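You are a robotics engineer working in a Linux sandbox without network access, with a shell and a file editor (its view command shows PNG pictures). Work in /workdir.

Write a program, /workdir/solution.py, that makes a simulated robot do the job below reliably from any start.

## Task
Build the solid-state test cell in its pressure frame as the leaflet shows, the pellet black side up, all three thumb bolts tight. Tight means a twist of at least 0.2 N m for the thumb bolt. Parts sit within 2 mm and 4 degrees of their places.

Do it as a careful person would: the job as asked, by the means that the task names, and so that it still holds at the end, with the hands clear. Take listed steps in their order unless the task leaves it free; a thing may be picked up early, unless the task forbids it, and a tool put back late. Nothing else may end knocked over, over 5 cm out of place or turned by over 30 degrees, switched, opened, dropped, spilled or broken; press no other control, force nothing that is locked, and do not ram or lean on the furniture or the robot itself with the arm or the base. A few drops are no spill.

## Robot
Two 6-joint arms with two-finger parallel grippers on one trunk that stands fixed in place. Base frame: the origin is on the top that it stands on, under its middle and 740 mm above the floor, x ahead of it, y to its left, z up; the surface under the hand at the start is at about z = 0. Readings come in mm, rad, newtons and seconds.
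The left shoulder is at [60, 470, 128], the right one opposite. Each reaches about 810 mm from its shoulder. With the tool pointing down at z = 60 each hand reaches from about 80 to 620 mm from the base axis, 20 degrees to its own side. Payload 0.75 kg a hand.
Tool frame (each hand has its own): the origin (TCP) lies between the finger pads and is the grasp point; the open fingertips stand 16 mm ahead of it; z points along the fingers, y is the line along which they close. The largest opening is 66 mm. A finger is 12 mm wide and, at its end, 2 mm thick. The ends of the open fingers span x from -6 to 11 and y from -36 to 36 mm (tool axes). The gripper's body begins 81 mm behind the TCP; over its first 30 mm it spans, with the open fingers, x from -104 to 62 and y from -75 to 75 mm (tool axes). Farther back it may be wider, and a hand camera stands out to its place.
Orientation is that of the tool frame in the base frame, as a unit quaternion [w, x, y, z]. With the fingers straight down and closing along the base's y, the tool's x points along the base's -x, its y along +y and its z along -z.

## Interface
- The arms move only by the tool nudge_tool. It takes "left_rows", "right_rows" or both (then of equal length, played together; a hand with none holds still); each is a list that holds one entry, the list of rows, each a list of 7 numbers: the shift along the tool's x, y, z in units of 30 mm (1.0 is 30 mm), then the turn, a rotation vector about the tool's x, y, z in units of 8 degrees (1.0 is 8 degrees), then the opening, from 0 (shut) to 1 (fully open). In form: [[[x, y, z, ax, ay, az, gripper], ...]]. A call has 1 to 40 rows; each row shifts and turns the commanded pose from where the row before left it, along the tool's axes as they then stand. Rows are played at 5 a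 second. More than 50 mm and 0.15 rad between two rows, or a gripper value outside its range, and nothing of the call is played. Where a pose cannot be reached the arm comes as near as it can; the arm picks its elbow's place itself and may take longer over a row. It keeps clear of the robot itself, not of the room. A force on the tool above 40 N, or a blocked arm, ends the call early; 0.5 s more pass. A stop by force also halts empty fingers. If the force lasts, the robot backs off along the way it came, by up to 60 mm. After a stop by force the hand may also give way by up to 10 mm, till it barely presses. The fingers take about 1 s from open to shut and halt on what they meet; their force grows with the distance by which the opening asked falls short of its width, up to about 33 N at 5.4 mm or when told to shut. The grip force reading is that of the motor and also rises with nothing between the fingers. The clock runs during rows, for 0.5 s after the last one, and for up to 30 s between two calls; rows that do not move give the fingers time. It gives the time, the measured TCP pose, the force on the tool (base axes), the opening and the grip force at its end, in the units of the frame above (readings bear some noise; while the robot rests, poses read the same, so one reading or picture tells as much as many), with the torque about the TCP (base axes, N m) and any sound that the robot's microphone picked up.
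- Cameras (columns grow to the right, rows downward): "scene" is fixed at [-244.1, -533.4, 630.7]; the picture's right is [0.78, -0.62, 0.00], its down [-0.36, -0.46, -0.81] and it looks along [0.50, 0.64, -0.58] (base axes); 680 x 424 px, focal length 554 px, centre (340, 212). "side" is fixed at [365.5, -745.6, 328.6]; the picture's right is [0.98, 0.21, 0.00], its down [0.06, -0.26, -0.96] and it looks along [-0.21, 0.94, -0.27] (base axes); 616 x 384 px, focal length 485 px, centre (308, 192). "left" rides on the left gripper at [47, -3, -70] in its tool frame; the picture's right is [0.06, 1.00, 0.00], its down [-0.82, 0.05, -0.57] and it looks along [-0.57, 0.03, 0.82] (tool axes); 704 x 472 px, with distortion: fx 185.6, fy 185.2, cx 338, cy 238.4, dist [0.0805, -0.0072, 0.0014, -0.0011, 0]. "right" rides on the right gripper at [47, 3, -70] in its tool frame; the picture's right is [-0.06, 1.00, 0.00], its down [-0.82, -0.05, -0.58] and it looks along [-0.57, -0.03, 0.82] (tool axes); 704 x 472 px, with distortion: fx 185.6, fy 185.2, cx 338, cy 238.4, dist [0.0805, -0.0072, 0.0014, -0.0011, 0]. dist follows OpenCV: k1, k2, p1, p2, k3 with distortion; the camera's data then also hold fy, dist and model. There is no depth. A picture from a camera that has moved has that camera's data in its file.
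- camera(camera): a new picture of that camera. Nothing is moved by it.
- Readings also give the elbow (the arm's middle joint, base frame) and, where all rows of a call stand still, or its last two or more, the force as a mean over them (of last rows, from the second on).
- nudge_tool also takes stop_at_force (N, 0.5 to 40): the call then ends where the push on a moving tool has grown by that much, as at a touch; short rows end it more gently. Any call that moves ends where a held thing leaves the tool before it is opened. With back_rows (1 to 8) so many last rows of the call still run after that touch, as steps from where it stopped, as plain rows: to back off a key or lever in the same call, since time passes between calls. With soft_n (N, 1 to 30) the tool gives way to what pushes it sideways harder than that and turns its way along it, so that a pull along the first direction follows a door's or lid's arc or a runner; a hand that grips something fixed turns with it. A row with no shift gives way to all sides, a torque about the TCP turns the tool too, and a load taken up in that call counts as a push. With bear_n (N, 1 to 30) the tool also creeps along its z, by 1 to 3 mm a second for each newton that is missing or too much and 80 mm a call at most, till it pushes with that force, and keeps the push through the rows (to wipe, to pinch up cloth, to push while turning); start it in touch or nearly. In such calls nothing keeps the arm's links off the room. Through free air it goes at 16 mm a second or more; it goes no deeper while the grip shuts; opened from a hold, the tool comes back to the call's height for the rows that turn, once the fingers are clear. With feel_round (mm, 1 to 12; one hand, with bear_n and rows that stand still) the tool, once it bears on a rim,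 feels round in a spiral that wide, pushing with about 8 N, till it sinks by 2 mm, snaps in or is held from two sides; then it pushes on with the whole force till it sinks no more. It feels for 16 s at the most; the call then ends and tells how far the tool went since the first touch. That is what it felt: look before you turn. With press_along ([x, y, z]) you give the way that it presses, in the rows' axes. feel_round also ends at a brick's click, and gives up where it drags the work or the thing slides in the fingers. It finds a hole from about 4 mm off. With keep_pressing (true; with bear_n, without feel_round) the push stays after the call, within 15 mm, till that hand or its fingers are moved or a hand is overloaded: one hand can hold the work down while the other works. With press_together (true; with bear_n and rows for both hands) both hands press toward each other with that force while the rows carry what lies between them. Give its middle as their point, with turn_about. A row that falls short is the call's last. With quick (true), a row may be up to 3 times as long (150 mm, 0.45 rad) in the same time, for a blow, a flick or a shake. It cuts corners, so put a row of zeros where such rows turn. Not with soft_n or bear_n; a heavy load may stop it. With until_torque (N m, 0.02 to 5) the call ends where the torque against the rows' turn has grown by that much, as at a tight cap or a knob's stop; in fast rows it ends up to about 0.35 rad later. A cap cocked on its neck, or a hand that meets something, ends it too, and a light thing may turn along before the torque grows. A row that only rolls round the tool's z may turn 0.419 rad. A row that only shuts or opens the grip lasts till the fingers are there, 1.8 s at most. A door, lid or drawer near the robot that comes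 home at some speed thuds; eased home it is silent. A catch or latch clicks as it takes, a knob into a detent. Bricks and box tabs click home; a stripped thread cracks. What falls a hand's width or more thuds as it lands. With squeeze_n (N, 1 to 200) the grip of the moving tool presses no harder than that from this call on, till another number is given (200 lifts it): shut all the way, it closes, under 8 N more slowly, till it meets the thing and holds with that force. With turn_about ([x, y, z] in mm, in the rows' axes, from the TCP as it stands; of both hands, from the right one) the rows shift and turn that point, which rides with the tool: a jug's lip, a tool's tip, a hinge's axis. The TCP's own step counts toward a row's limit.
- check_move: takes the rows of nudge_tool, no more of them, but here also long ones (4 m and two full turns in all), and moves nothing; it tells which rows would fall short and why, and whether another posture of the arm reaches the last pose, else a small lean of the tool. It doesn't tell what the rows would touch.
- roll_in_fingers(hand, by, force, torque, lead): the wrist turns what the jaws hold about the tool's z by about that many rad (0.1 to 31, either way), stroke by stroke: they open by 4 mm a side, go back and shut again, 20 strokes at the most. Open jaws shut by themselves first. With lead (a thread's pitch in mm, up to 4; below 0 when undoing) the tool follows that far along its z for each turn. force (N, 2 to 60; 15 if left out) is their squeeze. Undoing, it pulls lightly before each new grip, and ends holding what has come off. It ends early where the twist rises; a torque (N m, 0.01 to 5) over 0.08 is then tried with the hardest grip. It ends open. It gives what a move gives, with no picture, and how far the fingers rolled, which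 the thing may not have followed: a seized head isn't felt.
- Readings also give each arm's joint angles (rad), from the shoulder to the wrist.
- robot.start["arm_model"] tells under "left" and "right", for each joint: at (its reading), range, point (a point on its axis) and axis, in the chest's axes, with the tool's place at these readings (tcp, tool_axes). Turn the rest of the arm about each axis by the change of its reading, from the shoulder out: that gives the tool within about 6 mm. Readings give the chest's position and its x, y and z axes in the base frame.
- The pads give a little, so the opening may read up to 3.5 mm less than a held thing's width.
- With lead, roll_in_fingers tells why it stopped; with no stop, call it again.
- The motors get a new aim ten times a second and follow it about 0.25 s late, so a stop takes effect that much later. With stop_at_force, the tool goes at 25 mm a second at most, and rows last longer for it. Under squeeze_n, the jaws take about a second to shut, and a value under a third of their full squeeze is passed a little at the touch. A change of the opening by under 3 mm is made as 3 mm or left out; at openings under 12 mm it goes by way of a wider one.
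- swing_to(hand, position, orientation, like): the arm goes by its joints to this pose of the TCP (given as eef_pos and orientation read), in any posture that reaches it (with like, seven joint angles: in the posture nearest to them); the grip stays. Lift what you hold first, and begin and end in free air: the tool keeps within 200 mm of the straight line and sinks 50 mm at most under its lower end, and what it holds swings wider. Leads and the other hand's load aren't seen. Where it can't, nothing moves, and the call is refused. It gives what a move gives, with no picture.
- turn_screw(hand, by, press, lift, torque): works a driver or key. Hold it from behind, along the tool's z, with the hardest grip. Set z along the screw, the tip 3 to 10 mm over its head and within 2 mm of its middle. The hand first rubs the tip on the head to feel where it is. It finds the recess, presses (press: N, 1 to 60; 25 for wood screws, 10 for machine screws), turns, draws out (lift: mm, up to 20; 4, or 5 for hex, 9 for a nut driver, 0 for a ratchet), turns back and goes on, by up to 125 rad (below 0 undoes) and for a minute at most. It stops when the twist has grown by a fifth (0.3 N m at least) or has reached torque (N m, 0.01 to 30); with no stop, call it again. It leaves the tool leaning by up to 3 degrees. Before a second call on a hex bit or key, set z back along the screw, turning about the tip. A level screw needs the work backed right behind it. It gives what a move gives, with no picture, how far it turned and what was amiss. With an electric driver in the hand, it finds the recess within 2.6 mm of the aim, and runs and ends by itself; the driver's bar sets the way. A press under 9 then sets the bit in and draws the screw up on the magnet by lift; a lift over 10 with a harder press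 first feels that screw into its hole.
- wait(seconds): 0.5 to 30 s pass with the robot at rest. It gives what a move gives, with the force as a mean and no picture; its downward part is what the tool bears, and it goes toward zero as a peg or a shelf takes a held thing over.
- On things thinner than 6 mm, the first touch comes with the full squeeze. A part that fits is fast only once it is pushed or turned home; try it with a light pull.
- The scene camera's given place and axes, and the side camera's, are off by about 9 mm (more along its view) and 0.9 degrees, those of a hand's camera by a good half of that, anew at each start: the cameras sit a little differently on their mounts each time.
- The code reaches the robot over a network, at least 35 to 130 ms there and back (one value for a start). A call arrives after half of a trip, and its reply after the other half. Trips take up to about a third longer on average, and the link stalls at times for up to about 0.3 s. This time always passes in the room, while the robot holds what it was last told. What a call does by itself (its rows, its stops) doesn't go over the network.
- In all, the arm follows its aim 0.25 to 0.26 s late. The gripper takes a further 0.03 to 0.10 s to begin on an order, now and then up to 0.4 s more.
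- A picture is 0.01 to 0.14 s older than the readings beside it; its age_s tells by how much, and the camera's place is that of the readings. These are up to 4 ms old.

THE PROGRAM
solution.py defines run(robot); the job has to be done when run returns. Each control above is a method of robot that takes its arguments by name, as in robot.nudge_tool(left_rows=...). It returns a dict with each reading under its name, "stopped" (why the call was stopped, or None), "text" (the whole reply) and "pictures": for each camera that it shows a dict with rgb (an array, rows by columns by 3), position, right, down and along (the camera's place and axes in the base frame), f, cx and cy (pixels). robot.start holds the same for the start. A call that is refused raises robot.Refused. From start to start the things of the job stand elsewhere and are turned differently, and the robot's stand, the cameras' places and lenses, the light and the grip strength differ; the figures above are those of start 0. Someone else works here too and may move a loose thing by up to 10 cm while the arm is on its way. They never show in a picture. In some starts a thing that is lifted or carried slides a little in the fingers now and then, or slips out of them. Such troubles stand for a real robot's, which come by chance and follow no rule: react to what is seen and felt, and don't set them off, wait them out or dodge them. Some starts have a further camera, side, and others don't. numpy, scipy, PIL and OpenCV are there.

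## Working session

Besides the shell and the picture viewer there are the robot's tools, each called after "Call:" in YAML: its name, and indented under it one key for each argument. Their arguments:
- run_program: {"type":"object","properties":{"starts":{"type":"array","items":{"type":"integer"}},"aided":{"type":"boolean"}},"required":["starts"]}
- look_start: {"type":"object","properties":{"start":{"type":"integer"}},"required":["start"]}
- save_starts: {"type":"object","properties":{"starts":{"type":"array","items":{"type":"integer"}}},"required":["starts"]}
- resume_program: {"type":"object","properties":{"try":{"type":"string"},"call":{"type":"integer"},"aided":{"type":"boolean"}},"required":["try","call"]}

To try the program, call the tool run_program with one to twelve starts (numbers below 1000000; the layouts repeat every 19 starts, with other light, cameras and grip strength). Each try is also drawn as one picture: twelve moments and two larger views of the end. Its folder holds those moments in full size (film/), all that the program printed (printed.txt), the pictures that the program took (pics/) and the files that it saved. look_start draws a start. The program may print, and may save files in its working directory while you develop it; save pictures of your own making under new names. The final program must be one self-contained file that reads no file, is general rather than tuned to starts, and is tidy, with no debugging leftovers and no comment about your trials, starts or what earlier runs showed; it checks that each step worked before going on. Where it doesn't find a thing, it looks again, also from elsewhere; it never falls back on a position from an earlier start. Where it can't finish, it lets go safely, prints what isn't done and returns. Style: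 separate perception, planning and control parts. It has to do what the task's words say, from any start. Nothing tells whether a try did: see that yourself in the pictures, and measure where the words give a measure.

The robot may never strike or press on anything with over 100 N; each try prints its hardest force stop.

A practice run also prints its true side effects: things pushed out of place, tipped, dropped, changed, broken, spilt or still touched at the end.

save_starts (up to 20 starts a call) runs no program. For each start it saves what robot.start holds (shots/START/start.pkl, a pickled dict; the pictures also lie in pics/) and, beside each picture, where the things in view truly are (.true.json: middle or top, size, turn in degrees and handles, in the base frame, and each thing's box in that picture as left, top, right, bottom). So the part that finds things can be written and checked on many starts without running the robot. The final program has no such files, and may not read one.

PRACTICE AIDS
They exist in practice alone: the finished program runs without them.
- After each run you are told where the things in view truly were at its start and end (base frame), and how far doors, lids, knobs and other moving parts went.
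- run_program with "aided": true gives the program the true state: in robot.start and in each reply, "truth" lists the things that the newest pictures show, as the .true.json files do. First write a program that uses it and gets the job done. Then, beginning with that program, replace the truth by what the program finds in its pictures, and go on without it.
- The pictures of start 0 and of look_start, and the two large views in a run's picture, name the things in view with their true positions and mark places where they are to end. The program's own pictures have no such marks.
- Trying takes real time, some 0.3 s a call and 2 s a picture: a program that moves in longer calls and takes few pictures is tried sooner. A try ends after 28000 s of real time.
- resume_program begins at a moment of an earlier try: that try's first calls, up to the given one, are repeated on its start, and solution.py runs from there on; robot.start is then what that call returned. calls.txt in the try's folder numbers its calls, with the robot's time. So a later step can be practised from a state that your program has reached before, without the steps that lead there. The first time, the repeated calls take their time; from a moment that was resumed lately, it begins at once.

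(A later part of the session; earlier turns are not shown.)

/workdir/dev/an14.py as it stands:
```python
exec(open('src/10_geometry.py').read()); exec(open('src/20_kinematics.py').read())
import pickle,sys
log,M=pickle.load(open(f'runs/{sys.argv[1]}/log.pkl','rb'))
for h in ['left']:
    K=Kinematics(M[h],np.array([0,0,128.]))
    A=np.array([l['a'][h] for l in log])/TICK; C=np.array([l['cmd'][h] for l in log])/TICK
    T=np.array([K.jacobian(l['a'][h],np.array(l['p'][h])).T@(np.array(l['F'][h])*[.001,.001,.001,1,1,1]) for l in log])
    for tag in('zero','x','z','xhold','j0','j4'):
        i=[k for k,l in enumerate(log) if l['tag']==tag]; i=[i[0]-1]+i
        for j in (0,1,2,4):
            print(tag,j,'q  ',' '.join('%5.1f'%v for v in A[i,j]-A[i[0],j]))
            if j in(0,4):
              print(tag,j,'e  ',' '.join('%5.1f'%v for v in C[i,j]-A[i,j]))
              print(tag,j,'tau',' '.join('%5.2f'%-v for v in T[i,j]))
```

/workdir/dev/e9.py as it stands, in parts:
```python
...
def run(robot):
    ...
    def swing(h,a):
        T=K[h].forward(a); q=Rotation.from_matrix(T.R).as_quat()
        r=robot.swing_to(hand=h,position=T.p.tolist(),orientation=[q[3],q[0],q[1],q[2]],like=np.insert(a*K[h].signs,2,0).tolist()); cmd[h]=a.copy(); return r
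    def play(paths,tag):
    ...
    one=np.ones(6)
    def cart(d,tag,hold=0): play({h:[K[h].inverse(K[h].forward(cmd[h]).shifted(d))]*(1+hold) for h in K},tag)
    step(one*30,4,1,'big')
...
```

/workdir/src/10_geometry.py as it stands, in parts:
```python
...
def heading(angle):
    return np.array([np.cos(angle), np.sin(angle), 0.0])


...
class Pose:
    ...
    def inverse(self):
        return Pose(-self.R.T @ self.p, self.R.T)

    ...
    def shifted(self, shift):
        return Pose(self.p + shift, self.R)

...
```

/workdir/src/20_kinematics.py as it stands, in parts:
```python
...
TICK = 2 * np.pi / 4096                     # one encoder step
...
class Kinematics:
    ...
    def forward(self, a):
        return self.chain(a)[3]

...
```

```bash
cd /workdir; python3 dev/an14.py 015_start5
```

```text
zero 0 q     0.0   0.0   0.0   0.0   0.0   0.0   0.0   0.0   0.0
zero 0 e     3.7   3.7   3.7   3.7   3.7   3.7   3.7   3.7   3.7
zero 0 tau -0.05 -0.11  0.29  0.20 -0.13  0.13  0.14 -0.21  0.12
zero 1 q     0.0   0.0   0.0   0.0   0.0   0.0   1.3   1.3   1.3
zero 2 q     0.0   0.0   0.0   1.3   1.3   1.3   1.3   1.3   1.3
zero 4 q     0.0   0.7   0.7   0.7   0.7   0.7   0.7   0.7   0.7
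zero 4 e     2.7   2.1   2.1   2.1   2.1   2.1   2.1   2.1   2.1
zero 4 tau  0.05 -0.05 -0.25 -0.07  0.01 -0.11 -0.06 -0.16 -0.14
x 0 q     0.0   0.0   0.0   0.0   0.7   0.7   0.7   0.7   0.7   0.7   0.7   0.7   0.7   0.7   0.7   0.7   0.0
x 0 e     3.7   3.4   3.1   2.7   1.8   1.5   1.2   0.9   0.6   0.3  -0.0  -0.3  -0.6  -0.9  -1.2  -1.5  -1.2
x 0 tau  0.12  0.11  0.18 -0.16  0.05 -0.11 -0.01 -0.18 -0.24  0.02 -0.02  0.08 -0.35  0.01 -0.29  0.16 -0.20
x 1 q     0.0   2.0   2.0   2.0   3.3   5.2   5.2   5.2   5.2   6.5   7.8   7.8   8.5   8.5   9.8   9.8  11.1
x 2 q     0.0   0.0   0.0   0.0   0.0  -2.6  -2.6  -2.6  -3.3  -4.6  -7.8  -7.8  -9.1  -9.1 -11.7 -11.7 -13.7
x 4 q     0.0   2.6   2.6   2.6   4.6   4.6   4.6   4.6   7.2   7.2   8.5   8.5   8.5   8.5   9.1   9.1  10.4
x 4 e     2.1  -0.1   0.3   0.8  -0.7  -0.3   0.2   0.6  -1.6  -1.1  -2.0  -1.5  -1.1  -0.6  -0.8  -0.4  -1.2
x 4 tau -0.14 -0.33 -0.18 -0.27 -0.62 -0.77 -0.59 -0.66 -0.66 -0.50 -0.67 -0.56 -0.47 -0.52 -0.56 -0.58 -0.42
z 0 q     0.0   0.0   0.0   0.0   0.0   0.0   0.0   0.0   0.0   0.0   0.0   0.0   0.0
z 0 e    -1.2  -1.2  -1.2  -1.2  -1.2  -1.2  -1.2  -1.2  -1.2  -1.2  -1.2  -1.2  -1.2
z 0 tau -0.20 -0.15 -0.13  0.10  0.01 -0.21  0.10  0.07 -0.22  0.06  0.05  0.46 -0.35
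z 1 q     0.0   1.3   1.3   2.0   3.3   3.3   3.3   3.3   3.3   3.3   3.3   3.3   3.3
z 2 q     0.0   0.0   0.0  -1.3  -1.3  -1.3  -1.3  -1.3  -1.3  -1.3  -1.3  -1.3  -1.3
z 4 q     0.0   0.0   0.0   0.0   0.0   0.0  -4.6  -4.6  -4.6  -4.6  -4.6  -4.6  -6.5
z 4 e    -1.2  -2.0  -2.8  -3.6  -4.4  -5.2  -1.4  -2.2  -3.0  -3.8  -4.6  -5.4  -4.2
z 4 tau -0.42 -0.46 -0.51 -0.66 -0.41 -0.65 -0.40 -0.21 -0.05 -0.19 -0.12  0.09 -0.11
xhold 0 q     0.0   0.0   0.0   0.0   0.0   0.0   0.0  -1.3  -1.3  -2.6  -2.6  -2.6  -2.6
xhold 0 e    -1.2  -1.5  -1.8  -2.1  -2.4  -2.7  -3.0  -2.0  -2.3  -1.3  -1.6  -1.8  -2.1
xhold 0 tau -0.35 -0.13 -0.21 -0.05 -0.38  0.03  0.24 -0.12  0.23 -0.00  0.08 -0.09 -0.23
xhold 1 q     0.0   1.3   1.3   1.3   3.3   3.3   3.3   4.6   4.6   4.6   7.2   7.2   7.2
xhold 2 q     0.0   0.0   0.0   0.0   0.0  -1.3  -1.3  -1.3  -2.0  -2.0  -5.9  -6.5  -6.5
xhold 4 q     0.0   0.0   0.0   0.0   0.7   0.7   0.7   2.0   2.0   2.0   3.3   4.6   4.6
xhold 4 e    -4.2  -3.8  -3.3  -2.8  -3.0  -2.6  -2.1  -3.0  -2.5  -2.0  -2.9  -3.7  -3.2
xhold 4 tau -0.11 -0.23 -0.27 -0.18 -0.50 -0.54 -0.59 -0.53 -0.39 -0.39 -0.54 -0.76 -0.51
j0 0 q     0.0   0.0   0.0   0.0   0.0   0.0   0.0   1.3   3.3   4.6   4.6   5.9   7.8   7.8   9.1
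j0 0 e    -2.1  -1.1  -0.1   0.9   1.9   2.9   3.9   3.6   2.6   2.3   3.3   3.0   2.0   3.0   2.7
j0 0 tau -0.23 -0.35  0.10  0.02  0.01 -0.35  0.15 -0.17  0.10  0.15  0.32 -0.05  0.02  0.09 -0.24
j0 1 q     0.0   0.0   0.0   0.7   0.7   0.7   0.7   0.7   0.7   2.0   2.0   2.0   2.0   2.0   4.6
j0 2 q     0.0   0.0  -1.3  -1.3  -1.3  -1.3  -2.6  -2.6  -2.6  -2.6  -3.9  -3.9  -3.9  -3.9  -5.9
j0 4 q     0.0   0.0   0.0   0.0  -1.3  -1.3  -2.6  -1.3   0.0   0.0   0.0   0.0   0.0   0.0   0.7
j0 4 e    -3.2  -3.2  -3.2  -3.2  -1.9  -1.9  -0.6  -1.9  -3.2  -3.2  -3.2  -3.2  -3.2  -3.2  -3.9
j0 4 tau -0.51 -0.57 -0.34 -0.50 -0.31 -0.52 -0.55 -0.49 -0.52 -0.74 -0.66 -0.44 -0.33 -0.49 -0.58
j4 0 q     0.0   1.3   2.6   2.6   2.6   2.6   2.6   2.6   2.6   2.6   2.6   2.6   2.6   2.6   2.6
j4 0 e     2.7   1.4   0.1   0.1   0.1   0.1   0.1   0.1   0.1   0.1   0.1   0.1   0.1   0.1   0.1
j4 0 tau -0.24  0.15  0.22  0.42  0.28  0.51  0.12 -0.27  0.20 -0.36  0.30 -0.66  0.13  0.29  0.30
j4 1 q     0.0   0.0   0.7   0.7   0.7   0.7   0.7   0.7   0.7   0.7   0.7   0.7   0.7   0.7   0.7
j4 2 q     0.0   0.0   0.0   0.0   0.0   0.0   0.0   0.0   0.0   0.0   0.0   0.0   0.0   0.0   0.0
j4 4 q     0.0   0.0   0.0   0.0   0.0   3.9   3.9   3.9   3.9   3.9   3.9  13.0  10.4  10.4  10.4
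j4 4 e    -3.9  -2.9  -1.9  -0.9   0.1  -2.8  -1.8  -0.8   0.2   1.2   2.2  -5.9  -2.3  -1.3  -0.3
j4 4 tau -0.58 -0.26 -0.41 -0.19 -0.26 -0.04 -0.25 -0.09 -0.15 -0.06  0.14 -0.31 -0.16 -0.23  0.18
```

```bash
cd /workdir; python3 - <<'E'
s=open('dev/e9.py').read()
s=s[:s.index("    def cart")]+'''    base={h:cmd[h].copy() for h in K}; E=np.eye(6)
    def trial(dirs,k,tag,far=24):
        play({h:[base[h]+dirs[h]*TICK*(k-far*f) for f in(1,1,.6,.3,.1,0,0)] for h in K},tag)
    for k in range(20): trial({'left':E[4],'right':E[0]},k*.7,'a')
    for k in range(8): trial({'left':E[4],'right':E[0]},5,'same')
    for k in range(20): trial({'left':E[1],'right':E[2]},k*.7,'b')
    for k in range(20): trial({'left':one,'right':one*[1,1,-1,-1,1,-1]},k*.7,'c')
    pickle.dump((log,{h:st['arm_model'][h] for h in K}),open('log.pkl','wb'))
'''
open('dev/e10.py','w').write(s)
E
cat src/10_geometry.py src/20_kinematics.py dev/e10.py > solution.py
cat > dev/an15.py <<'E'
exec(open('src/10_geometry.py').read()); exec(open('src/20_kinematics.py').read())
import pickle,sys
log,M=pickle.load(open(f'runs/{sys.argv[1]}/log.pkl','rb'))
for h in M:
    A=np.array([l['a'][h] for l in log])/TICK; C=np.array([l['cmd'][h] for l in log])/TICK
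    for tag in('a','same','b','c'):
        i=[k for k,l in enumerate(log) if l['tag']==tag]
        for j in range(6):
            if np.ptp(A[i,j])>.1: print(h[0],tag,j,'e','*' if np.ptp(C[i,j])>0 else ' ',' '.join('%.1f'%v for v in C[i,j]-A[i,j]))
E
```

```text
(no output)
```

Call:
run_program:
  starts: [5]

```text
start 5: the program ran to its end; ended at 139 s after 70 calls; force stops 0; side effects: none; picture: runs/016_start5/film.png
truly, at the start (base frame, mm): pressure frame base middle [272.0, -32.0, 11.0], turned 102.0 degrees; white insulator cup middle [465.0, 249.0, 7.0], turned 84.0 degrees; steel piston middle [276.0, 159.0, 19.0], turned 139.0 degrees; seal ring middle [362.0, 171.0, 24.0], turned -98.0 degrees; cell body middle [88.0, -14.0, 19.0], turned 101.0 degrees; steel jacket middle [416.0, -26.0, 12.0], turned 80.0 degrees; cell pellet middle [368.0, 214.0, 25.0], turned -98.0 degrees; seal ring middle [356.0, 125.0, 24.0], turned -98.0 degrees; brass piston middle [360.0, 350.0, 12.0], turned 35.0 degrees; black insulator cap middle [195.0, -163.0, 7.0], turned -104.0 degrees; pressure plate middle [220.0, -365.0, 14.0], turned 133.0 degrees; spacer sleeve middle [352.0, -193.0, 54.0], turned -69.0 degrees; spacer sleeve middle [371.0, -242.0, 54.0], turned -69.0 degrees; spacer sleeve middle [389.0, -291.0, 54.0], turned -69.0 degrees; thumb bolt middle [396.0, -177.0, 63.0], turned -69.0 degrees; thumb bolt middle [417.0, -226.0, 63.0], turned -69.0 degrees
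truly, at the end (base frame, mm): pressure frame base middle [272.0, -32.0, 11.0], turned 102.0 degrees; white insulator cup middle [465.0, 249.0, 7.0], turned 84.0 degrees; steel piston middle [276.0, 159.0, 19.0], turned 139.0 degrees; seal ring middle [362.0, 171.0, 24.0], turned -98.0 degrees; cell body middle [88.0, -14.0, 19.0], turned 101.0 degrees; steel jacket middle [416.0, -26.0, 12.0], turned 80.0 degrees; cell pellet middle [368.0, 214.0, 25.0], turned -98.0 degrees; seal ring middle [356.0, 125.0, 24.0], turned -98.0 degrees; brass piston middle [360.0, 350.0, 12.0], turned 35.0 degrees; black insulator cap middle [195.0, -163.0, 7.0], turned -104.0 degrees; pressure plate middle [220.0, -365.0, 14.0], turned 133.0 degrees; spacer sleeve middle [352.0, -193.0, 54.0], turned -69.0 degrees; spacer sleeve middle [371.0, -242.0, 54.0], turned -69.0 degrees; spacer sleeve middle [389.0, -291.0, 54.0], turned -69.0 degrees; thumb bolt middle [396.0, -177.0, 63.0], turned -69.0 degrees; thumb bolt middle [417.0, -226.0, 63.0], turned -69.0 degrees
```

```bash
cd /workdir; python3 dev/an15.py 016_start5
```

```text
l a 0 e   1.0 1.0 1.0 1.0 1.0 -0.3 -0.3 -0.3 -0.3 -0.3 -0.3 -0.3 -0.3 -0.3 -0.3 -0.3 -0.3 -0.3 -0.3 -0.3
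l a 1 e   -17.4 -17.4 -16.8 -16.8 -16.8 -15.5 -15.5 -15.5 -15.5 -14.2 -14.2 -14.2 -14.2 -14.2 -12.9 -12.9 -12.9 -12.9 -12.9 -12.9
l a 2 e   -4.5 -5.1 -5.1 -5.1 -5.1 -5.1 -5.1 -5.1 -5.1 -5.1 -6.4 -6.4 -6.4 -6.4 -6.4 -6.4 -6.4 -6.4 -6.4 -7.7
l a 3 e   1.3 1.3 -0.0 -0.0 -0.0 1.3 -1.3 -0.0 -1.3 -0.0 -0.0 -0.0 1.3 1.3 1.3 -0.0 -1.3 -1.3 -1.3 1.3
l a 4 e * 2.7 0.8 -0.4 4.8 4.2 2.3 4.3 -0.2 3.8 6.4 5.2 5.9 6.6 2.7 3.4 5.4 3.5 2.9 6.2 8.2
l same 2 e   -7.7 -7.7 -9.0 -9.0 -9.0 -9.0 -9.0 -9.0
l same 3 e   -1.3 1.3 -0.0 -1.3 -0.0 -1.3 1.3 1.3
l same 4 e   6.4 9.7 7.7 7.7 11.0 3.2 12.3 7.7
l b 1 e * -7.6 -5.6 -6.2 -5.5 -4.8 -4.1 -6.7 -6.0 -5.3 -9.2 -7.2 -5.2 -9.0 -5.1 -5.7 -6.9 -5.6 -4.9 -4.8 -3.5
l b 2 e   -9.0 -7.7 -9.0 -9.0 -9.0 -9.0 -9.0 -9.0 -9.0 -7.7 -9.0 -9.0 -6.4 -6.4 -6.4 -6.4 -6.4 -7.7 -7.7 -7.7
l b 3 e   -1.3 1.3 -1.3 -0.0 -0.0 -1.3 -1.3 -2.0 -2.0 -0.0 -0.0 -1.3 -0.0 -0.0 -0.0 -1.3 -0.0 -0.0 -0.0 -1.3
l b 4 e   6.0 7.3 6.0 7.3 7.9 6.0 6.0 7.9 7.9 3.4 6.0 9.2 3.4 7.9 6.0 7.9 7.3 10.5 7.9 7.9
l c 0 e * 2.3 4.3 2.4 1.8 2.5 2.6 2.0 4.0 2.1 0.8 2.2 2.9 3.6 2.3 3.0 2.4 1.8 1.9 1.3 3.3
l c 1 e * -5.0 -3.0 -4.9 -5.5 -4.8 -6.1 -4.1 -6.0 -4.0 -6.6 -5.2 -4.5 -7.1 -1.8 -3.1 -3.7 -5.6 -3.6 -0.3 -0.9
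l c 2 e * -4.5 -4.4 -7.6 -2.4 -4.9 -8.8 -9.4 -6.1 -4.1 -7.9 -4.0 -10.5 -3.9 -9.7 -7.1 -6.4 -7.0 -8.2 -10.1 -11.4
l c 3 e * -0.0 0.7 2.7 0.1 0.8 -1.1 2.2 1.6 1.0 0.4 2.4 1.8 0.6 2.6 3.3 0.1 0.8 1.5 2.2 2.9
l c 4 e * 9.2 9.9 8.7 6.8 10.7 9.5 13.4 7.6 10.3 9.0 9.7 10.4 9.8 13.8 9.9 8.7 9.4 10.1 12.7 12.1
l c 5 e * 0.0 2.0 2.7 0.1 1.5 1.5 4.2 1.6 2.3 -1.5 0.5 1.2 2.5 -0.0 2.0 1.4 0.8 2.8 0.2 2.2
r a 0 e * 3.5 1.6 2.3 3.0 3.1 2.5 1.9 2.6 1.3 2.0 3.4 4.1 4.8 3.5 4.2 3.6 1.0 3.0 3.7 3.1
r a 1 e   -6.2 -7.5 -8.2 -9.5 -9.5 -9.5 -9.5 -9.5 -9.5 -9.5 -10.8 -10.8 -10.8 -10.8 -10.8 -10.8 -10.8 -12.1 -12.1 -12.1
r a 2 e   -9.1 -6.5 -6.5 -5.2 -4.6 -4.6 -4.6 -4.6 -4.6 -4.6 -3.2 -1.9 -1.9 -1.9 -1.9 -1.9 -0.6 -0.6 -0.6 -0.6
r a 3 e   1.3 1.3 1.3 0.0 1.3 1.3 0.0 0.0 1.3 1.3 -1.3 -1.3 -1.3 -1.3 -1.3 1.3 1.3 1.3 0.0 1.3
r a 4 e   -1.2 -3.2 -3.2 -4.5 -4.5 1.4 -3.2 -1.2 -1.2 -1.2 -5.1 -5.1 -3.2 -1.2 -3.2 -3.2 -3.2 -5.1 -4.5 -4.5
r a 5 e   -0.0 -0.0 -0.0 -0.0 -0.0 -1.3 -1.3 -2.0 -2.0 -2.0 -1.3 -2.0 -2.0 -2.0 -2.0 -2.0 -3.3 -1.3 -1.3 -2.0
r same 0 e   4.0 4.0 2.7 2.7 1.4 5.3 5.3 2.7
r same 1 e   -12.1 -12.1 -12.1 -12.1 -12.8 -14.1 -14.1 -14.1
r same 2 e   -0.6 -0.6 0.0 0.0 0.0 1.3 2.6 1.3
r same 3 e   0.0 -1.3 0.0 0.0 0.0 -1.3 -1.3 0.0
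r same 4 e   -3.2 -4.5 -1.9 -4.5 -1.9 -3.2 -5.1 -1.9
r same 5 e   -2.0 -3.3 -3.3 -3.3 -4.6 -4.6 -4.6 -4.6
r b 0 e   -2.3 -2.3 -2.3 -2.3 -2.3 -2.3 -1.0 -1.0 -1.0 -1.0 -1.0 -1.0 -1.0 -1.0 -1.0 -1.0 -1.0 -1.0 -1.0 -1.0
r b 2 e * 8.5 9.8 7.3 4.7 4.1 4.8 4.2 4.9 3.7 3.1 3.8 3.1 1.9 3.9 3.3 4.0 6.0 2.8 3.5 4.2
r b 3 e   0.0 1.3 -1.3 0.0 0.0 0.0 0.0 -1.3 0.0 1.3 1.3 0.0 1.3 0.0 0.0 0.0 0.0 0.0 1.3 1.3
r b 4 e   -4.5 -5.1 -3.2 0.1 -1.2 0.1 0.1 -3.2 0.1 1.4 -1.2 1.4 3.3 -1.2 1.4 1.4 0.1 2.7 2.7 2.7
r b 5 e   -4.6 -4.6 -4.6 -4.6 -3.3 -3.3 -3.3 -3.3 -3.3 -3.3 -3.3 -3.3 -3.3 -3.3 -3.3 -3.3 -3.3 -3.3 -3.3 -3.3
r c 0 e * 4.8 4.2 4.9 4.3 5.0 3.8 4.5 5.2 3.3 4.0 4.7 3.4 2.8 3.5 1.6 3.6 4.3 3.0 3.7 3.1
r c 1 e * -7.5 -6.8 -8.1 -8.7 -8.0 -6.0 -7.9 -4.6 -7.2 -6.5 -7.1 -9.0 -8.3 -6.3 -7.5 -6.8 -7.4 -6.7 -7.3 -11.2
r c 2 e * -9.1 -8.5 -6.6 -7.3 -9.3 -11.3 -10.7 -12.7 -8.8 -9.5 -7.6 -7.7 -9.0 -12.3 -10.4 -9.2 -9.9 -9.3 -10.0 -4.8
r c 3 e * -1.3 0.6 -2.7 -0.1 -1.5 -0.2 -0.9 -1.6 0.3 -1.7 -1.1 -1.2 0.7 -1.3 1.3 -1.4 -2.1 -1.5 -1.5 -0.9
r c 4 e * 3.3 3.4 2.8 3.5 4.2 6.2 5.6 7.6 3.7 5.1 3.8 3.2 3.9 7.2 5.3 5.4 6.1 4.2 6.2 2.3
r c 5 e * -9.1 -7.2 -6.0 -6.7 -4.1 -8.1 -5.5 -4.9 -8.9 -7.6 -3.7 -5.7 -7.1 -5.8 -7.8 -8.5 -6.6 -7.3 -6.1 -7.4
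```

```bash
cd /workdir; python3 - <<'E'
s=open('dev/e9.py').read()
s=s[:s.index("    def cart")]+'''    base={h:cmd[h].copy() for h in K}; E=np.eye(6)
    def sw(h,a,tag):
        r=swing(h,a); log.append(dict(tag=tag,t=r['time_s'],cmd={h:cmd[h].copy() for h in K},a={h:rd(r,h) for h in K})); return r
    h='left'
    for k in range(8): sw(h,base[h]-one*24*TICK,'out'); r=sw(h,base[h],'a')
    print(r['text'])
    for k in range(20): sw(h,base[h]+one*k*TICK*.7,'b')
    for k in range(16): sw(h,cmd[h]-E[4]*TICK,'c')
    for k in range(12): play({h:[cmd[h]+E[5]*TICK*1e-3]},'same')
    for k in range(12): play({h:[cmd[h]+E[5]*TICK*2]},'d')
    print([round(b['t']-a['t'],2) for a,b in zip(log,log[1:])][::4])
    pickle.dump((log,{h:st['arm_model'][h] for h in K}),open('log.pkl','wb'))
'''
open('dev/e11.py','w').write(s)
E
cat src/10_geometry.py src/20_kinematics.py dev/e11.py > solution.py; sed -i "s/for tag in('a','same','b','c')/for tag in('a','b','c','same','d')/" dev/an15.py
```

```text
(no output)
```

Call:
run_program:
  starts: [5]

```text
start 5: the program ran to its end; ended at 64 s after 78 calls; force stops 0; side effects: none; picture: runs/017_start5/film.png
truly, at the start (base frame, mm): pressure frame base middle [272.0, -32.0, 11.0], turned 102.0 degrees; white insulator cup middle [465.0, 249.0, 7.0], turned 84.0 degrees; steel piston middle [276.0, 159.0, 19.0], turned 139.0 degrees; seal ring middle [362.0, 171.0, 24.0], turned -98.0 degrees; cell body middle [88.0, -14.0, 19.0], turned 101.0 degrees; steel jacket middle [416.0, -26.0, 12.0], turned 80.0 degrees; cell pellet middle [368.0, 214.0, 25.0], turned -98.0 degrees; seal ring middle [356.0, 125.0, 24.0], turned -98.0 degrees; brass piston middle [360.0, 350.0, 12.0], turned 35.0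 degrees; black insulator cap middle [195.0, -163.0, 7.0], turned -104.0 degrees; pressure plate middle [220.0, -365.0, 14.0], turned 133.0 degrees; spacer sleeve middle [352.0, -193.0, 54.0], turned -69.0 degrees; spacer sleeve middle [371.0, -242.0, 54.0], turned -69.0 degrees; spacer sleeve middle [389.0, -291.0, 54.0], turned -69.0 degrees; thumb bolt middle [396.0, -177.0, 63.0], turned -69.0 degrees; thumb bolt middle [417.0, -226.0, 63.0], turned -69.0 degrees
truly, at the end (base frame, mm): pressure frame base middle [272.0, -32.0, 11.0], turned 102.0 degrees; white insulator cup middle [465.0, 249.0, 7.0], turned 84.0 degrees; steel piston middle [276.0, 159.0, 19.0], turned 139.0 degrees; seal ring middle [362.0, 171.0, 24.0], turned -98.0 degrees; cell body middle [88.0, -14.0, 19.0], turned 101.0 degrees; steel jacket middle [416.0, -26.0, 12.0], turned 80.0 degrees; cell pellet middle [368.0, 214.0, 25.0], turned -98.0 degrees; seal ring middle [356.0, 125.0, 24.0], turned -98.0 degrees; brass piston middle [360.0, 350.0, 12.0], turned 35.0 degrees; black insulator cap middle [195.0, -163.0, 7.0], turned -104.0 degrees; pressure plate middle [220.0, -365.0, 14.0], turned 133.0 degrees; spacer sleeve middle [352.0, -193.0, 54.0], turned -69.0 degrees; spacer sleeve middle [371.0, -242.0, 54.0], turned -69.0 degrees; spacer sleeve middle [389.0, -291.0, 54.0], turned -69.0 degrees; thumb bolt middle [396.0, -177.0, 63.0], turned -69.0 degrees; thumb bolt middle [417.0, -226.0, 63.0], turned -69.0 degrees
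time_s: 17.6
left_eef_pos: [450.8, 694.3, 166.5]
left_orientation: [-0.001, -0.26, 0.966, -0.003]
left_force: [0.3, -0.7, 0.2]
left_moment: [-0.02, -0.06, 0.01]
left_opening: 66.1
left_finger_force: 0.1
left_joint angles: [-0.524, 0.326, 0.0, 1.335, 0.005, 1.485, 0.0]
left_elbow: [192.0, 546.1, 393.1]
right_eef_pos: [447.8, -693.4, 162.3]
right_orientation: [-0.01, 0.259, 0.966, 0.003]
right_force: [-0.7, 0.3, -0.7]
right_moment: [0.01, 0.02, -0.02]
right_opening: 66.1
right_finger_force: 0.1
right_joint angles: [-0.522, 0.33, 0.0, 1.344, 0.0, 1.491, 0.0]
right_elbow: [192.9, -546.9, 393.1]
chest position: [0.2, -0.0, 128.2]
chest axes: [[1.0, 0.0, 0.0], [0.0, 1.0, 0.0], [0.0, 0.0, 1.0]]
[0.8, 0.8, 0.9, 0.8, 0.9, 0.8, 0.8, 0.8, 0.8, 0.8, 0.8, 0.7, 0.7, 0.8, 0.8, 0.8, 0.8, 0.8, 0.8]
```

```bash
cd /workdir; python3 dev/an15.py 017_start5
```

```text
l a 0 e   1.0 -0.3 -0.3 2.3 1.0 -0.3 -0.3 -0.3
l a 1 e   -3.1 -6.3 -6.3 -3.7 -3.1 -5.0 -3.1 -3.7
l a 2 e   -3.2 2.7 4.0 -0.6 -1.9 1.4 -3.2 -1.9
l a 3 e   1.3 3.3 3.3 1.3 2.0 3.3 2.0 3.3
l a 4 e   3.4 -1.2 -1.2 3.4 2.7 0.1 3.4 2.7
l a 5 e   3.3 2.0 2.0 3.3 3.3 3.3 2.0 0.0
l b 0 e * -0.3 0.4 1.1 1.8 2.5 3.2 3.9 4.0 3.4 4.1 3.5 4.2 3.6 3.6 4.3 3.7 4.4 3.8 3.2 3.3
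l b 1 e * -3.7 -6.9 -6.2 -6.2 -5.5 -4.8 -4.1 -4.7 -5.3 -4.6 -5.2 -5.2 -4.5 -5.1 -5.7 -5.0 -5.6 -5.5 -4.8 -5.4
l b 2 e * -3.2 -2.5 -3.7 -3.0 -2.3 -2.9 -2.2 -2.8 -3.4 -4.7 -4.0 -3.3 -3.9 -3.2 -2.5 -3.7 -3.0 -3.7 -3.0 -2.3
l b 3 e * 3.3 -0.6 0.1 0.1 0.8 0.2 0.9 0.3 -0.3 0.4 0.5 -0.1 0.6 1.3 0.7 1.4 0.8 0.8 1.5 2.2
l b 4 e * 2.7 -3.7 2.8 -1.0 1.0 -0.9 -0.2 0.5 1.2 1.9 0.6 -1.3 0.7 1.4 0.8 1.5 0.2 -0.4 0.3 -0.3
l b 5 e * 0.0 0.7 1.4 2.1 2.8 3.5 2.9 3.6 2.3 3.0 2.4 1.8 1.9 2.6 2.0 2.7 2.1 2.8 2.2 2.2
l c 0 e   3.3 3.3 3.3 3.3 3.3 3.3 3.3 3.3 3.3 3.3 2.0 2.0 2.0 2.0 2.0 2.0
l c 1 e   -5.4 -5.4 -8.0 -8.0 -8.0 -8.0 -8.0 -8.0 -8.0 -8.0 -8.0 -8.0 -8.0 -8.0 -8.0 -8.0
l c 2 e   -2.3 -2.3 -2.3 -2.3 -4.9 -4.9 -4.9 -4.9 -4.9 -4.9 -4.9 -4.9 -4.9 -4.9 -4.9 -4.9
l c 4 e * -1.3 -2.3 -3.9 -4.9 1.9 0.9 -0.1 -2.4 -3.4 -4.4 0.5 -0.5 -1.5 -2.5 -3.5 -1.3
l same 5 e * 2.2 2.2 0.9 0.9 0.9 0.9 0.9 0.9 0.9 0.9 0.9 0.9
l d 0 e   2.0 2.0 2.0 0.7 0.7 0.7 0.7 0.7 0.7 0.7 0.7 0.7
l d 3 e   0.9 0.9 0.9 0.9 0.9 0.9 0.9 0.9 0.9 2.2 2.2 2.2
l d 4 e   0.0 -1.3 -2.6 -2.6 0.7 0.7 0.7 0.0 0.0 -1.3 -1.3 -1.3
l d 5 e * 2.9 1.7 1.1 3.1 0.5 1.2 3.2 0.6 2.6 -0.6 1.4 3.4
r a 1 e   -3.6 -4.9 -4.9 -4.9 -4.9 -4.9 -4.9 -6.2
r a 2 e   -9.8 -9.8 -9.1 -9.1 -9.1 -7.8 -7.8 -7.8
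r b 0 e   -1.0 -1.0 -1.0 -1.0 -1.0 -1.0 -1.0 -1.0 -1.0 -1.0 0.3 0.3 0.3 0.3 0.3 0.3 0.3 0.3 0.3 0.3
r b 1 e   -6.2 -6.2 -6.2 -6.2 -6.2 -6.2 -6.2 -6.2 -6.2 -6.2 -6.2 -6.2 -6.2 -6.2 -6.2 -6.2 -6.2 -7.5 -7.5 -7.5
r b 2 e   -7.8 -7.8 -7.8 -7.8 -7.8 -6.5 -6.5 -6.5 -6.5 -6.5 -6.5 -6.5 -6.5 -6.5 -6.5 -6.5 -6.5 -6.5 -6.5 -6.5
r b 4 e   -1.2 -1.2 -1.2 -1.2 -1.2 -1.2 -1.2 -1.2 -1.2 -1.2 -1.2 -1.2 0.1 0.1 0.1 0.1 0.1 0.1 0.1 0.1
r b 5 e   -0.0 -0.0 -0.0 -0.0 -0.0 -0.0 -0.0 -0.0 1.3 1.3 1.3 1.3 1.3 1.3 1.3 1.3 1.3 1.3 1.3 1.3
r same 1 e   -7.5 -7.5 -7.5 -7.5 -7.5 -7.5 -7.5 -7.5 -7.5 -7.5 -7.5 -8.2
r same 2 e   -6.5 -6.5 -6.5 -6.5 -6.5 -6.5 -6.5 -6.5 -5.2 -5.2 -5.2 -5.2
```

```bash
cd /workdir; python3 - <<'E'
s=open('dev/e11.py').read()
s=s[:s.index("    for k in range(8): sw")]+'''    for j in range(6):
        sw(h,base[h]+np.array([0,-12,-6.4,0,0,0])*TICK*0,'out')
        for k in range(20): sw(h,cmd[h]+E[j]*TICK*(1 if j else -1),'j%d'%j)
    for k in range(14): sw(h,cmd[h]+E[4]*TICK*3,'j4b')
    for k in range(20): sw(h,K[h].inverse(K[h].forward(cmd[h]).shifted([0,0,-1])),'z')
    for k in range(20): sw(h,K[h].inverse(K[h].forward(cmd[h]).shifted(heading(cmd[h][0])*.5)),'r')
    pickle.dump((log,{h:st['arm_model'][h] for h in K}),open('log.pkl','wb'))
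'''
open('dev/e12.py','w').write(s)
E
cat src/10_geometry.py src/20_kinematics.py dev/e12.py > solution.py; sed -i "s/for tag in('a','b','c','same','d')/for tag in dict.fromkeys(l['tag'] for l in log if l['tag']!='out')/; s/^for h in M/for h in ['left']/; s/np.ptp(A\[i,j\])>.1/np.ptp(A[i,j])>1.5/" dev/an15.py
```

```text
(no output)
```

Call:
run_program:
  starts: [5]

```text
start 5: the program ran to its end; ended at 145 s after 182 calls; force stops 0; side effects: none; picture: runs/018_start5/film.png
truly, at the start (base frame, mm): pressure frame base middle [272.0, -32.0, 11.0], turned 102.0 degrees; white insulator cup middle [465.0, 249.0, 7.0], turned 84.0 degrees; steel piston middle [276.0, 159.0, 19.0], turned 139.0 degrees; seal ring middle [362.0, 171.0, 24.0], turned -98.0 degrees; cell body middle [88.0, -14.0, 19.0], turned 101.0 degrees; steel jacket middle [416.0, -26.0, 12.0], turned 80.0 degrees; cell pellet middle [368.0, 214.0, 25.0], turned -98.0 degrees; seal ring middle [356.0, 125.0, 24.0], turned -98.0 degrees; brass piston middle [360.0, 350.0, 12.0], turned 35.0 degrees; black insulator cap middle [195.0, -163.0, 7.0], turned -104.0 degrees; pressure plate middle [220.0, -365.0, 14.0], turned 133.0 degrees; spacer sleeve middle [352.0, -193.0, 54.0], turned -69.0 degrees; spacer sleeve middle [371.0, -242.0, 54.0], turned -69.0 degrees; spacer sleeve middle [389.0, -291.0, 54.0], turned -69.0 degrees; thumb bolt middle [396.0, -177.0, 63.0], turned -69.0 degrees; thumb bolt middle [417.0, -226.0, 63.0], turned -69.0 degrees
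truly, at the end (base frame, mm): pressure frame base middle [272.0, -32.0, 11.0], turned 102.0 degrees; white insulator cup middle [465.0, 249.0, 7.0], turned 84.0 degrees; steel piston middle [276.0, 159.0, 19.0], turned 139.0 degrees; seal ring middle [362.0, 171.0, 24.0], turned -98.0 degrees; cell body middle [88.0, -14.0, 19.0], turned 101.0 degrees; steel jacket middle [416.0, -26.0, 12.0], turned 80.0 degrees; cell pellet middle [368.0, 214.0, 25.0], turned -98.0 degrees; seal ring middle [356.0, 125.0, 24.0], turned -98.0 degrees; brass piston middle [360.0, 350.0, 12.0], turned 35.0 degrees; black insulator cap middle [195.0, -163.0, 7.0], turned -104.0 degrees; pressure plate middle [220.0, -365.0, 14.0], turned 133.0 degrees; spacer sleeve middle [352.0, -193.0, 54.0], turned -69.0 degrees; spacer sleeve middle [371.0, -242.0, 54.0], turned -69.0 degrees; spacer sleeve middle [389.0, -291.0, 54.0], turned -69.0 degrees; thumb bolt middle [396.0, -177.0, 63.0], turned -69.0 degrees; thumb bolt middle [417.0, -226.0, 63.0], turned -69.0 degrees
```

```bash
cd /workdir; python3 dev/an15.py 018_start5
```

```text
l j0 0 e * 0.0 -1.0 -2.0 -3.0 -2.7 -3.7 -3.4 -4.4 -3.4 -3.1 -4.1 -3.1 -2.8 -1.2 -1.6 -2.6 -2.3 -3.3 -4.3 -4.0
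l j0 1 e   -17.4 -17.4 -17.4 -17.4 -17.4 -17.4 -17.4 -17.4 -16.8 -16.8 -16.8 -16.8 -16.8 -16.8 -16.8 -16.8 -16.8 -15.5 -15.5 -15.5
l j0 3 e   -0.0 -0.0 -1.3 -1.3 -1.3 -1.3 -1.3 -0.0 -0.0 -1.3 -1.3 -1.3 -1.3 -1.3 -1.3 -1.3 -1.3 1.3 1.3 1.3
l j0 4 e   1.4 2.7 -1.2 -1.8 -1.8 -1.8 0.1 0.1 0.1 -3.1 -1.2 -1.2 0.1 -1.2 -1.8 -1.8 -1.8 -1.8 -3.1 -3.1
l j0 5 e   2.0 2.0 2.0 2.0 2.0 2.0 2.0 2.0 2.0 2.0 2.0 2.0 2.0 2.0 2.0 2.0 2.0 0.0 0.0 0.0
l j1 1 e * -14.5 -13.5 -12.5 -11.5 -10.5 -9.5 -8.5 -7.5 -6.5 -6.8 -5.8 -6.7 -5.7 -4.7 -3.7 -4.0 -4.3 -3.3 -3.0 -3.3
l j1 2 e   -3.2 -4.5 -4.5 -4.5 -4.5 -4.5 -4.5 -4.5 -4.5 -4.5 -4.5 -4.5 -4.5 -4.5 -4.5 -5.1 -5.1 -5.1 -5.1 -5.1
l j1 3 e   1.3 1.3 1.3 1.3 1.3 1.3 1.3 1.3 1.3 -0.0 -0.0 -0.0 -1.3 -1.3 -1.3 -2.0 -2.0 -2.0 -0.0 -0.0
l j1 4 e   -1.8 -1.2 -1.2 -1.2 1.4 1.4 1.4 2.7 2.7 -1.8 -1.8 -1.8 -1.8 1.4 1.4 1.4 1.4 1.4 1.4 1.4
l j2 1 e   -20.0 -20.0 -18.7 -18.7 -18.7 -18.7 -18.7 -17.4 -17.4 -17.4 -17.4 -17.4 -17.4 -17.4 -16.8 -16.8 -16.8 -16.8 -16.8 -16.8
l j2 2 e * -4.1 -3.1 -2.1 -1.1 -0.1 0.9 -2.0 -1.0 -0.0 -4.2 -3.2 -2.2 -1.2 -2.9 -3.2 -2.2 -1.8 -2.1 -1.1 -0.1
l j2 4 e   -1.8 -1.8 0.1 -1.2 -1.8 -1.8 0.1 1.4 0.1 1.4 -1.2 -1.2 -1.2 1.4 1.4 1.4 1.4 2.7 -3.1 -3.1
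l j3 1 e   -16.8 -16.8 -15.5 -15.5 -15.5 -15.5 -15.5 -15.5 -15.5 -15.5 -15.5 -15.5 -15.5 -15.5 -14.2 -14.2 -14.2 -14.2 -14.2 -14.2
l j3 2 e   -9.0 -9.0 -7.7 -6.4 -5.1 -5.1 -5.1 -5.1 -5.1 -5.1 -5.1 -5.1 -5.1 -5.1 -5.1 -5.1 -5.1 -5.1 -5.1 -5.1
l j3 3 e * 1.0 2.0 3.0 2.0 3.0 1.4 2.4 2.1 3.1 2.2 3.2 4.2 5.2 -1.0 -0.6 0.4 1.4 2.4 3.4 4.4
l j3 4 e   -1.8 -1.8 -1.8 -4.4 -4.4 -4.4 -3.1 -1.8 -1.8 -1.8 -1.2 -1.2 -1.2 -1.2 -1.2 -1.2 -1.2 -1.2 -1.2 0.1
l j4 4 e * -0.2 0.8 1.8 2.8 3.8 -1.7 -0.7 0.3 1.3 2.3 -3.2 -2.2 -1.2 -0.2 0.8 2.4 -1.1 -0.8 0.2 1.2
l j5 3 e   -1.3 -1.3 -1.3 -1.3 -2.0 1.3 -0.0 -0.0 -0.0 -1.3 -1.3 -1.3 -1.3 -1.3 -1.3 -1.3 -1.3 -1.3 -1.3 -1.3
l j5 4 e   -1.8 -1.8 -1.8 -1.8 -1.8 0.1 0.1 0.1 0.1 0.1 0.1 0.1 0.1 0.1 0.1 0.1 0.1 0.1 0.1 0.1
l j5 5 e * -1.0 0.0 1.0 2.0 3.0 -0.5 0.5 1.5 2.5 2.2 3.2 4.2 5.2 6.2 7.2 8.2 2.0 3.0 4.0 5.0
l j4b 4 e * -0.1 0.9 1.3 2.3 2.7 3.8 2.9 3.9 3.6 2.7 2.5 2.2 2.6 3.7
l z 2 e * -3.2 -1.4 -0.8 1.1 -0.4 1.5 0.7 -3.4 -1.5 0.3 -2.5 -0.8 1.0 0.8 -2.0 -0.3 1.5 0.6 1.6 -1.2
l z 4 e * 0.3 -0.5 -1.3 -3.4 -2.2 -2.3 -3.0 -0.5 -2.6 -2.0 -0.8 -1.6 -1.7 -1.1 -1.2 -1.9 -2.0 -2.7 -3.5 -0.9
l r 1 e * -5.8 -4.7 -3.6 -4.4 -3.2 -5.3 -4.2 -4.4 -3.2 -5.3 -4.2 -3.0 -5.8 -4.6 -5.4 -4.3 -5.7 -4.6 -3.4 -4.2
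l r 2 e * -3.0 -4.7 -6.4 -8.1 -9.9 -9.7 -11.4 -11.9 -12.3 -10.8 -12.6 -13.0 -11.5 -12.0 -11.8 -12.3 -9.5 -11.3 -13.1 -10.4
l r 4 e * -0.3 0.3 0.9 1.4 0.7 0.0 0.6 1.2 1.2 0.5 1.1 1.7 1.0 0.4 1.0 1.6 -1.0 -0.4 0.2 0.9
```

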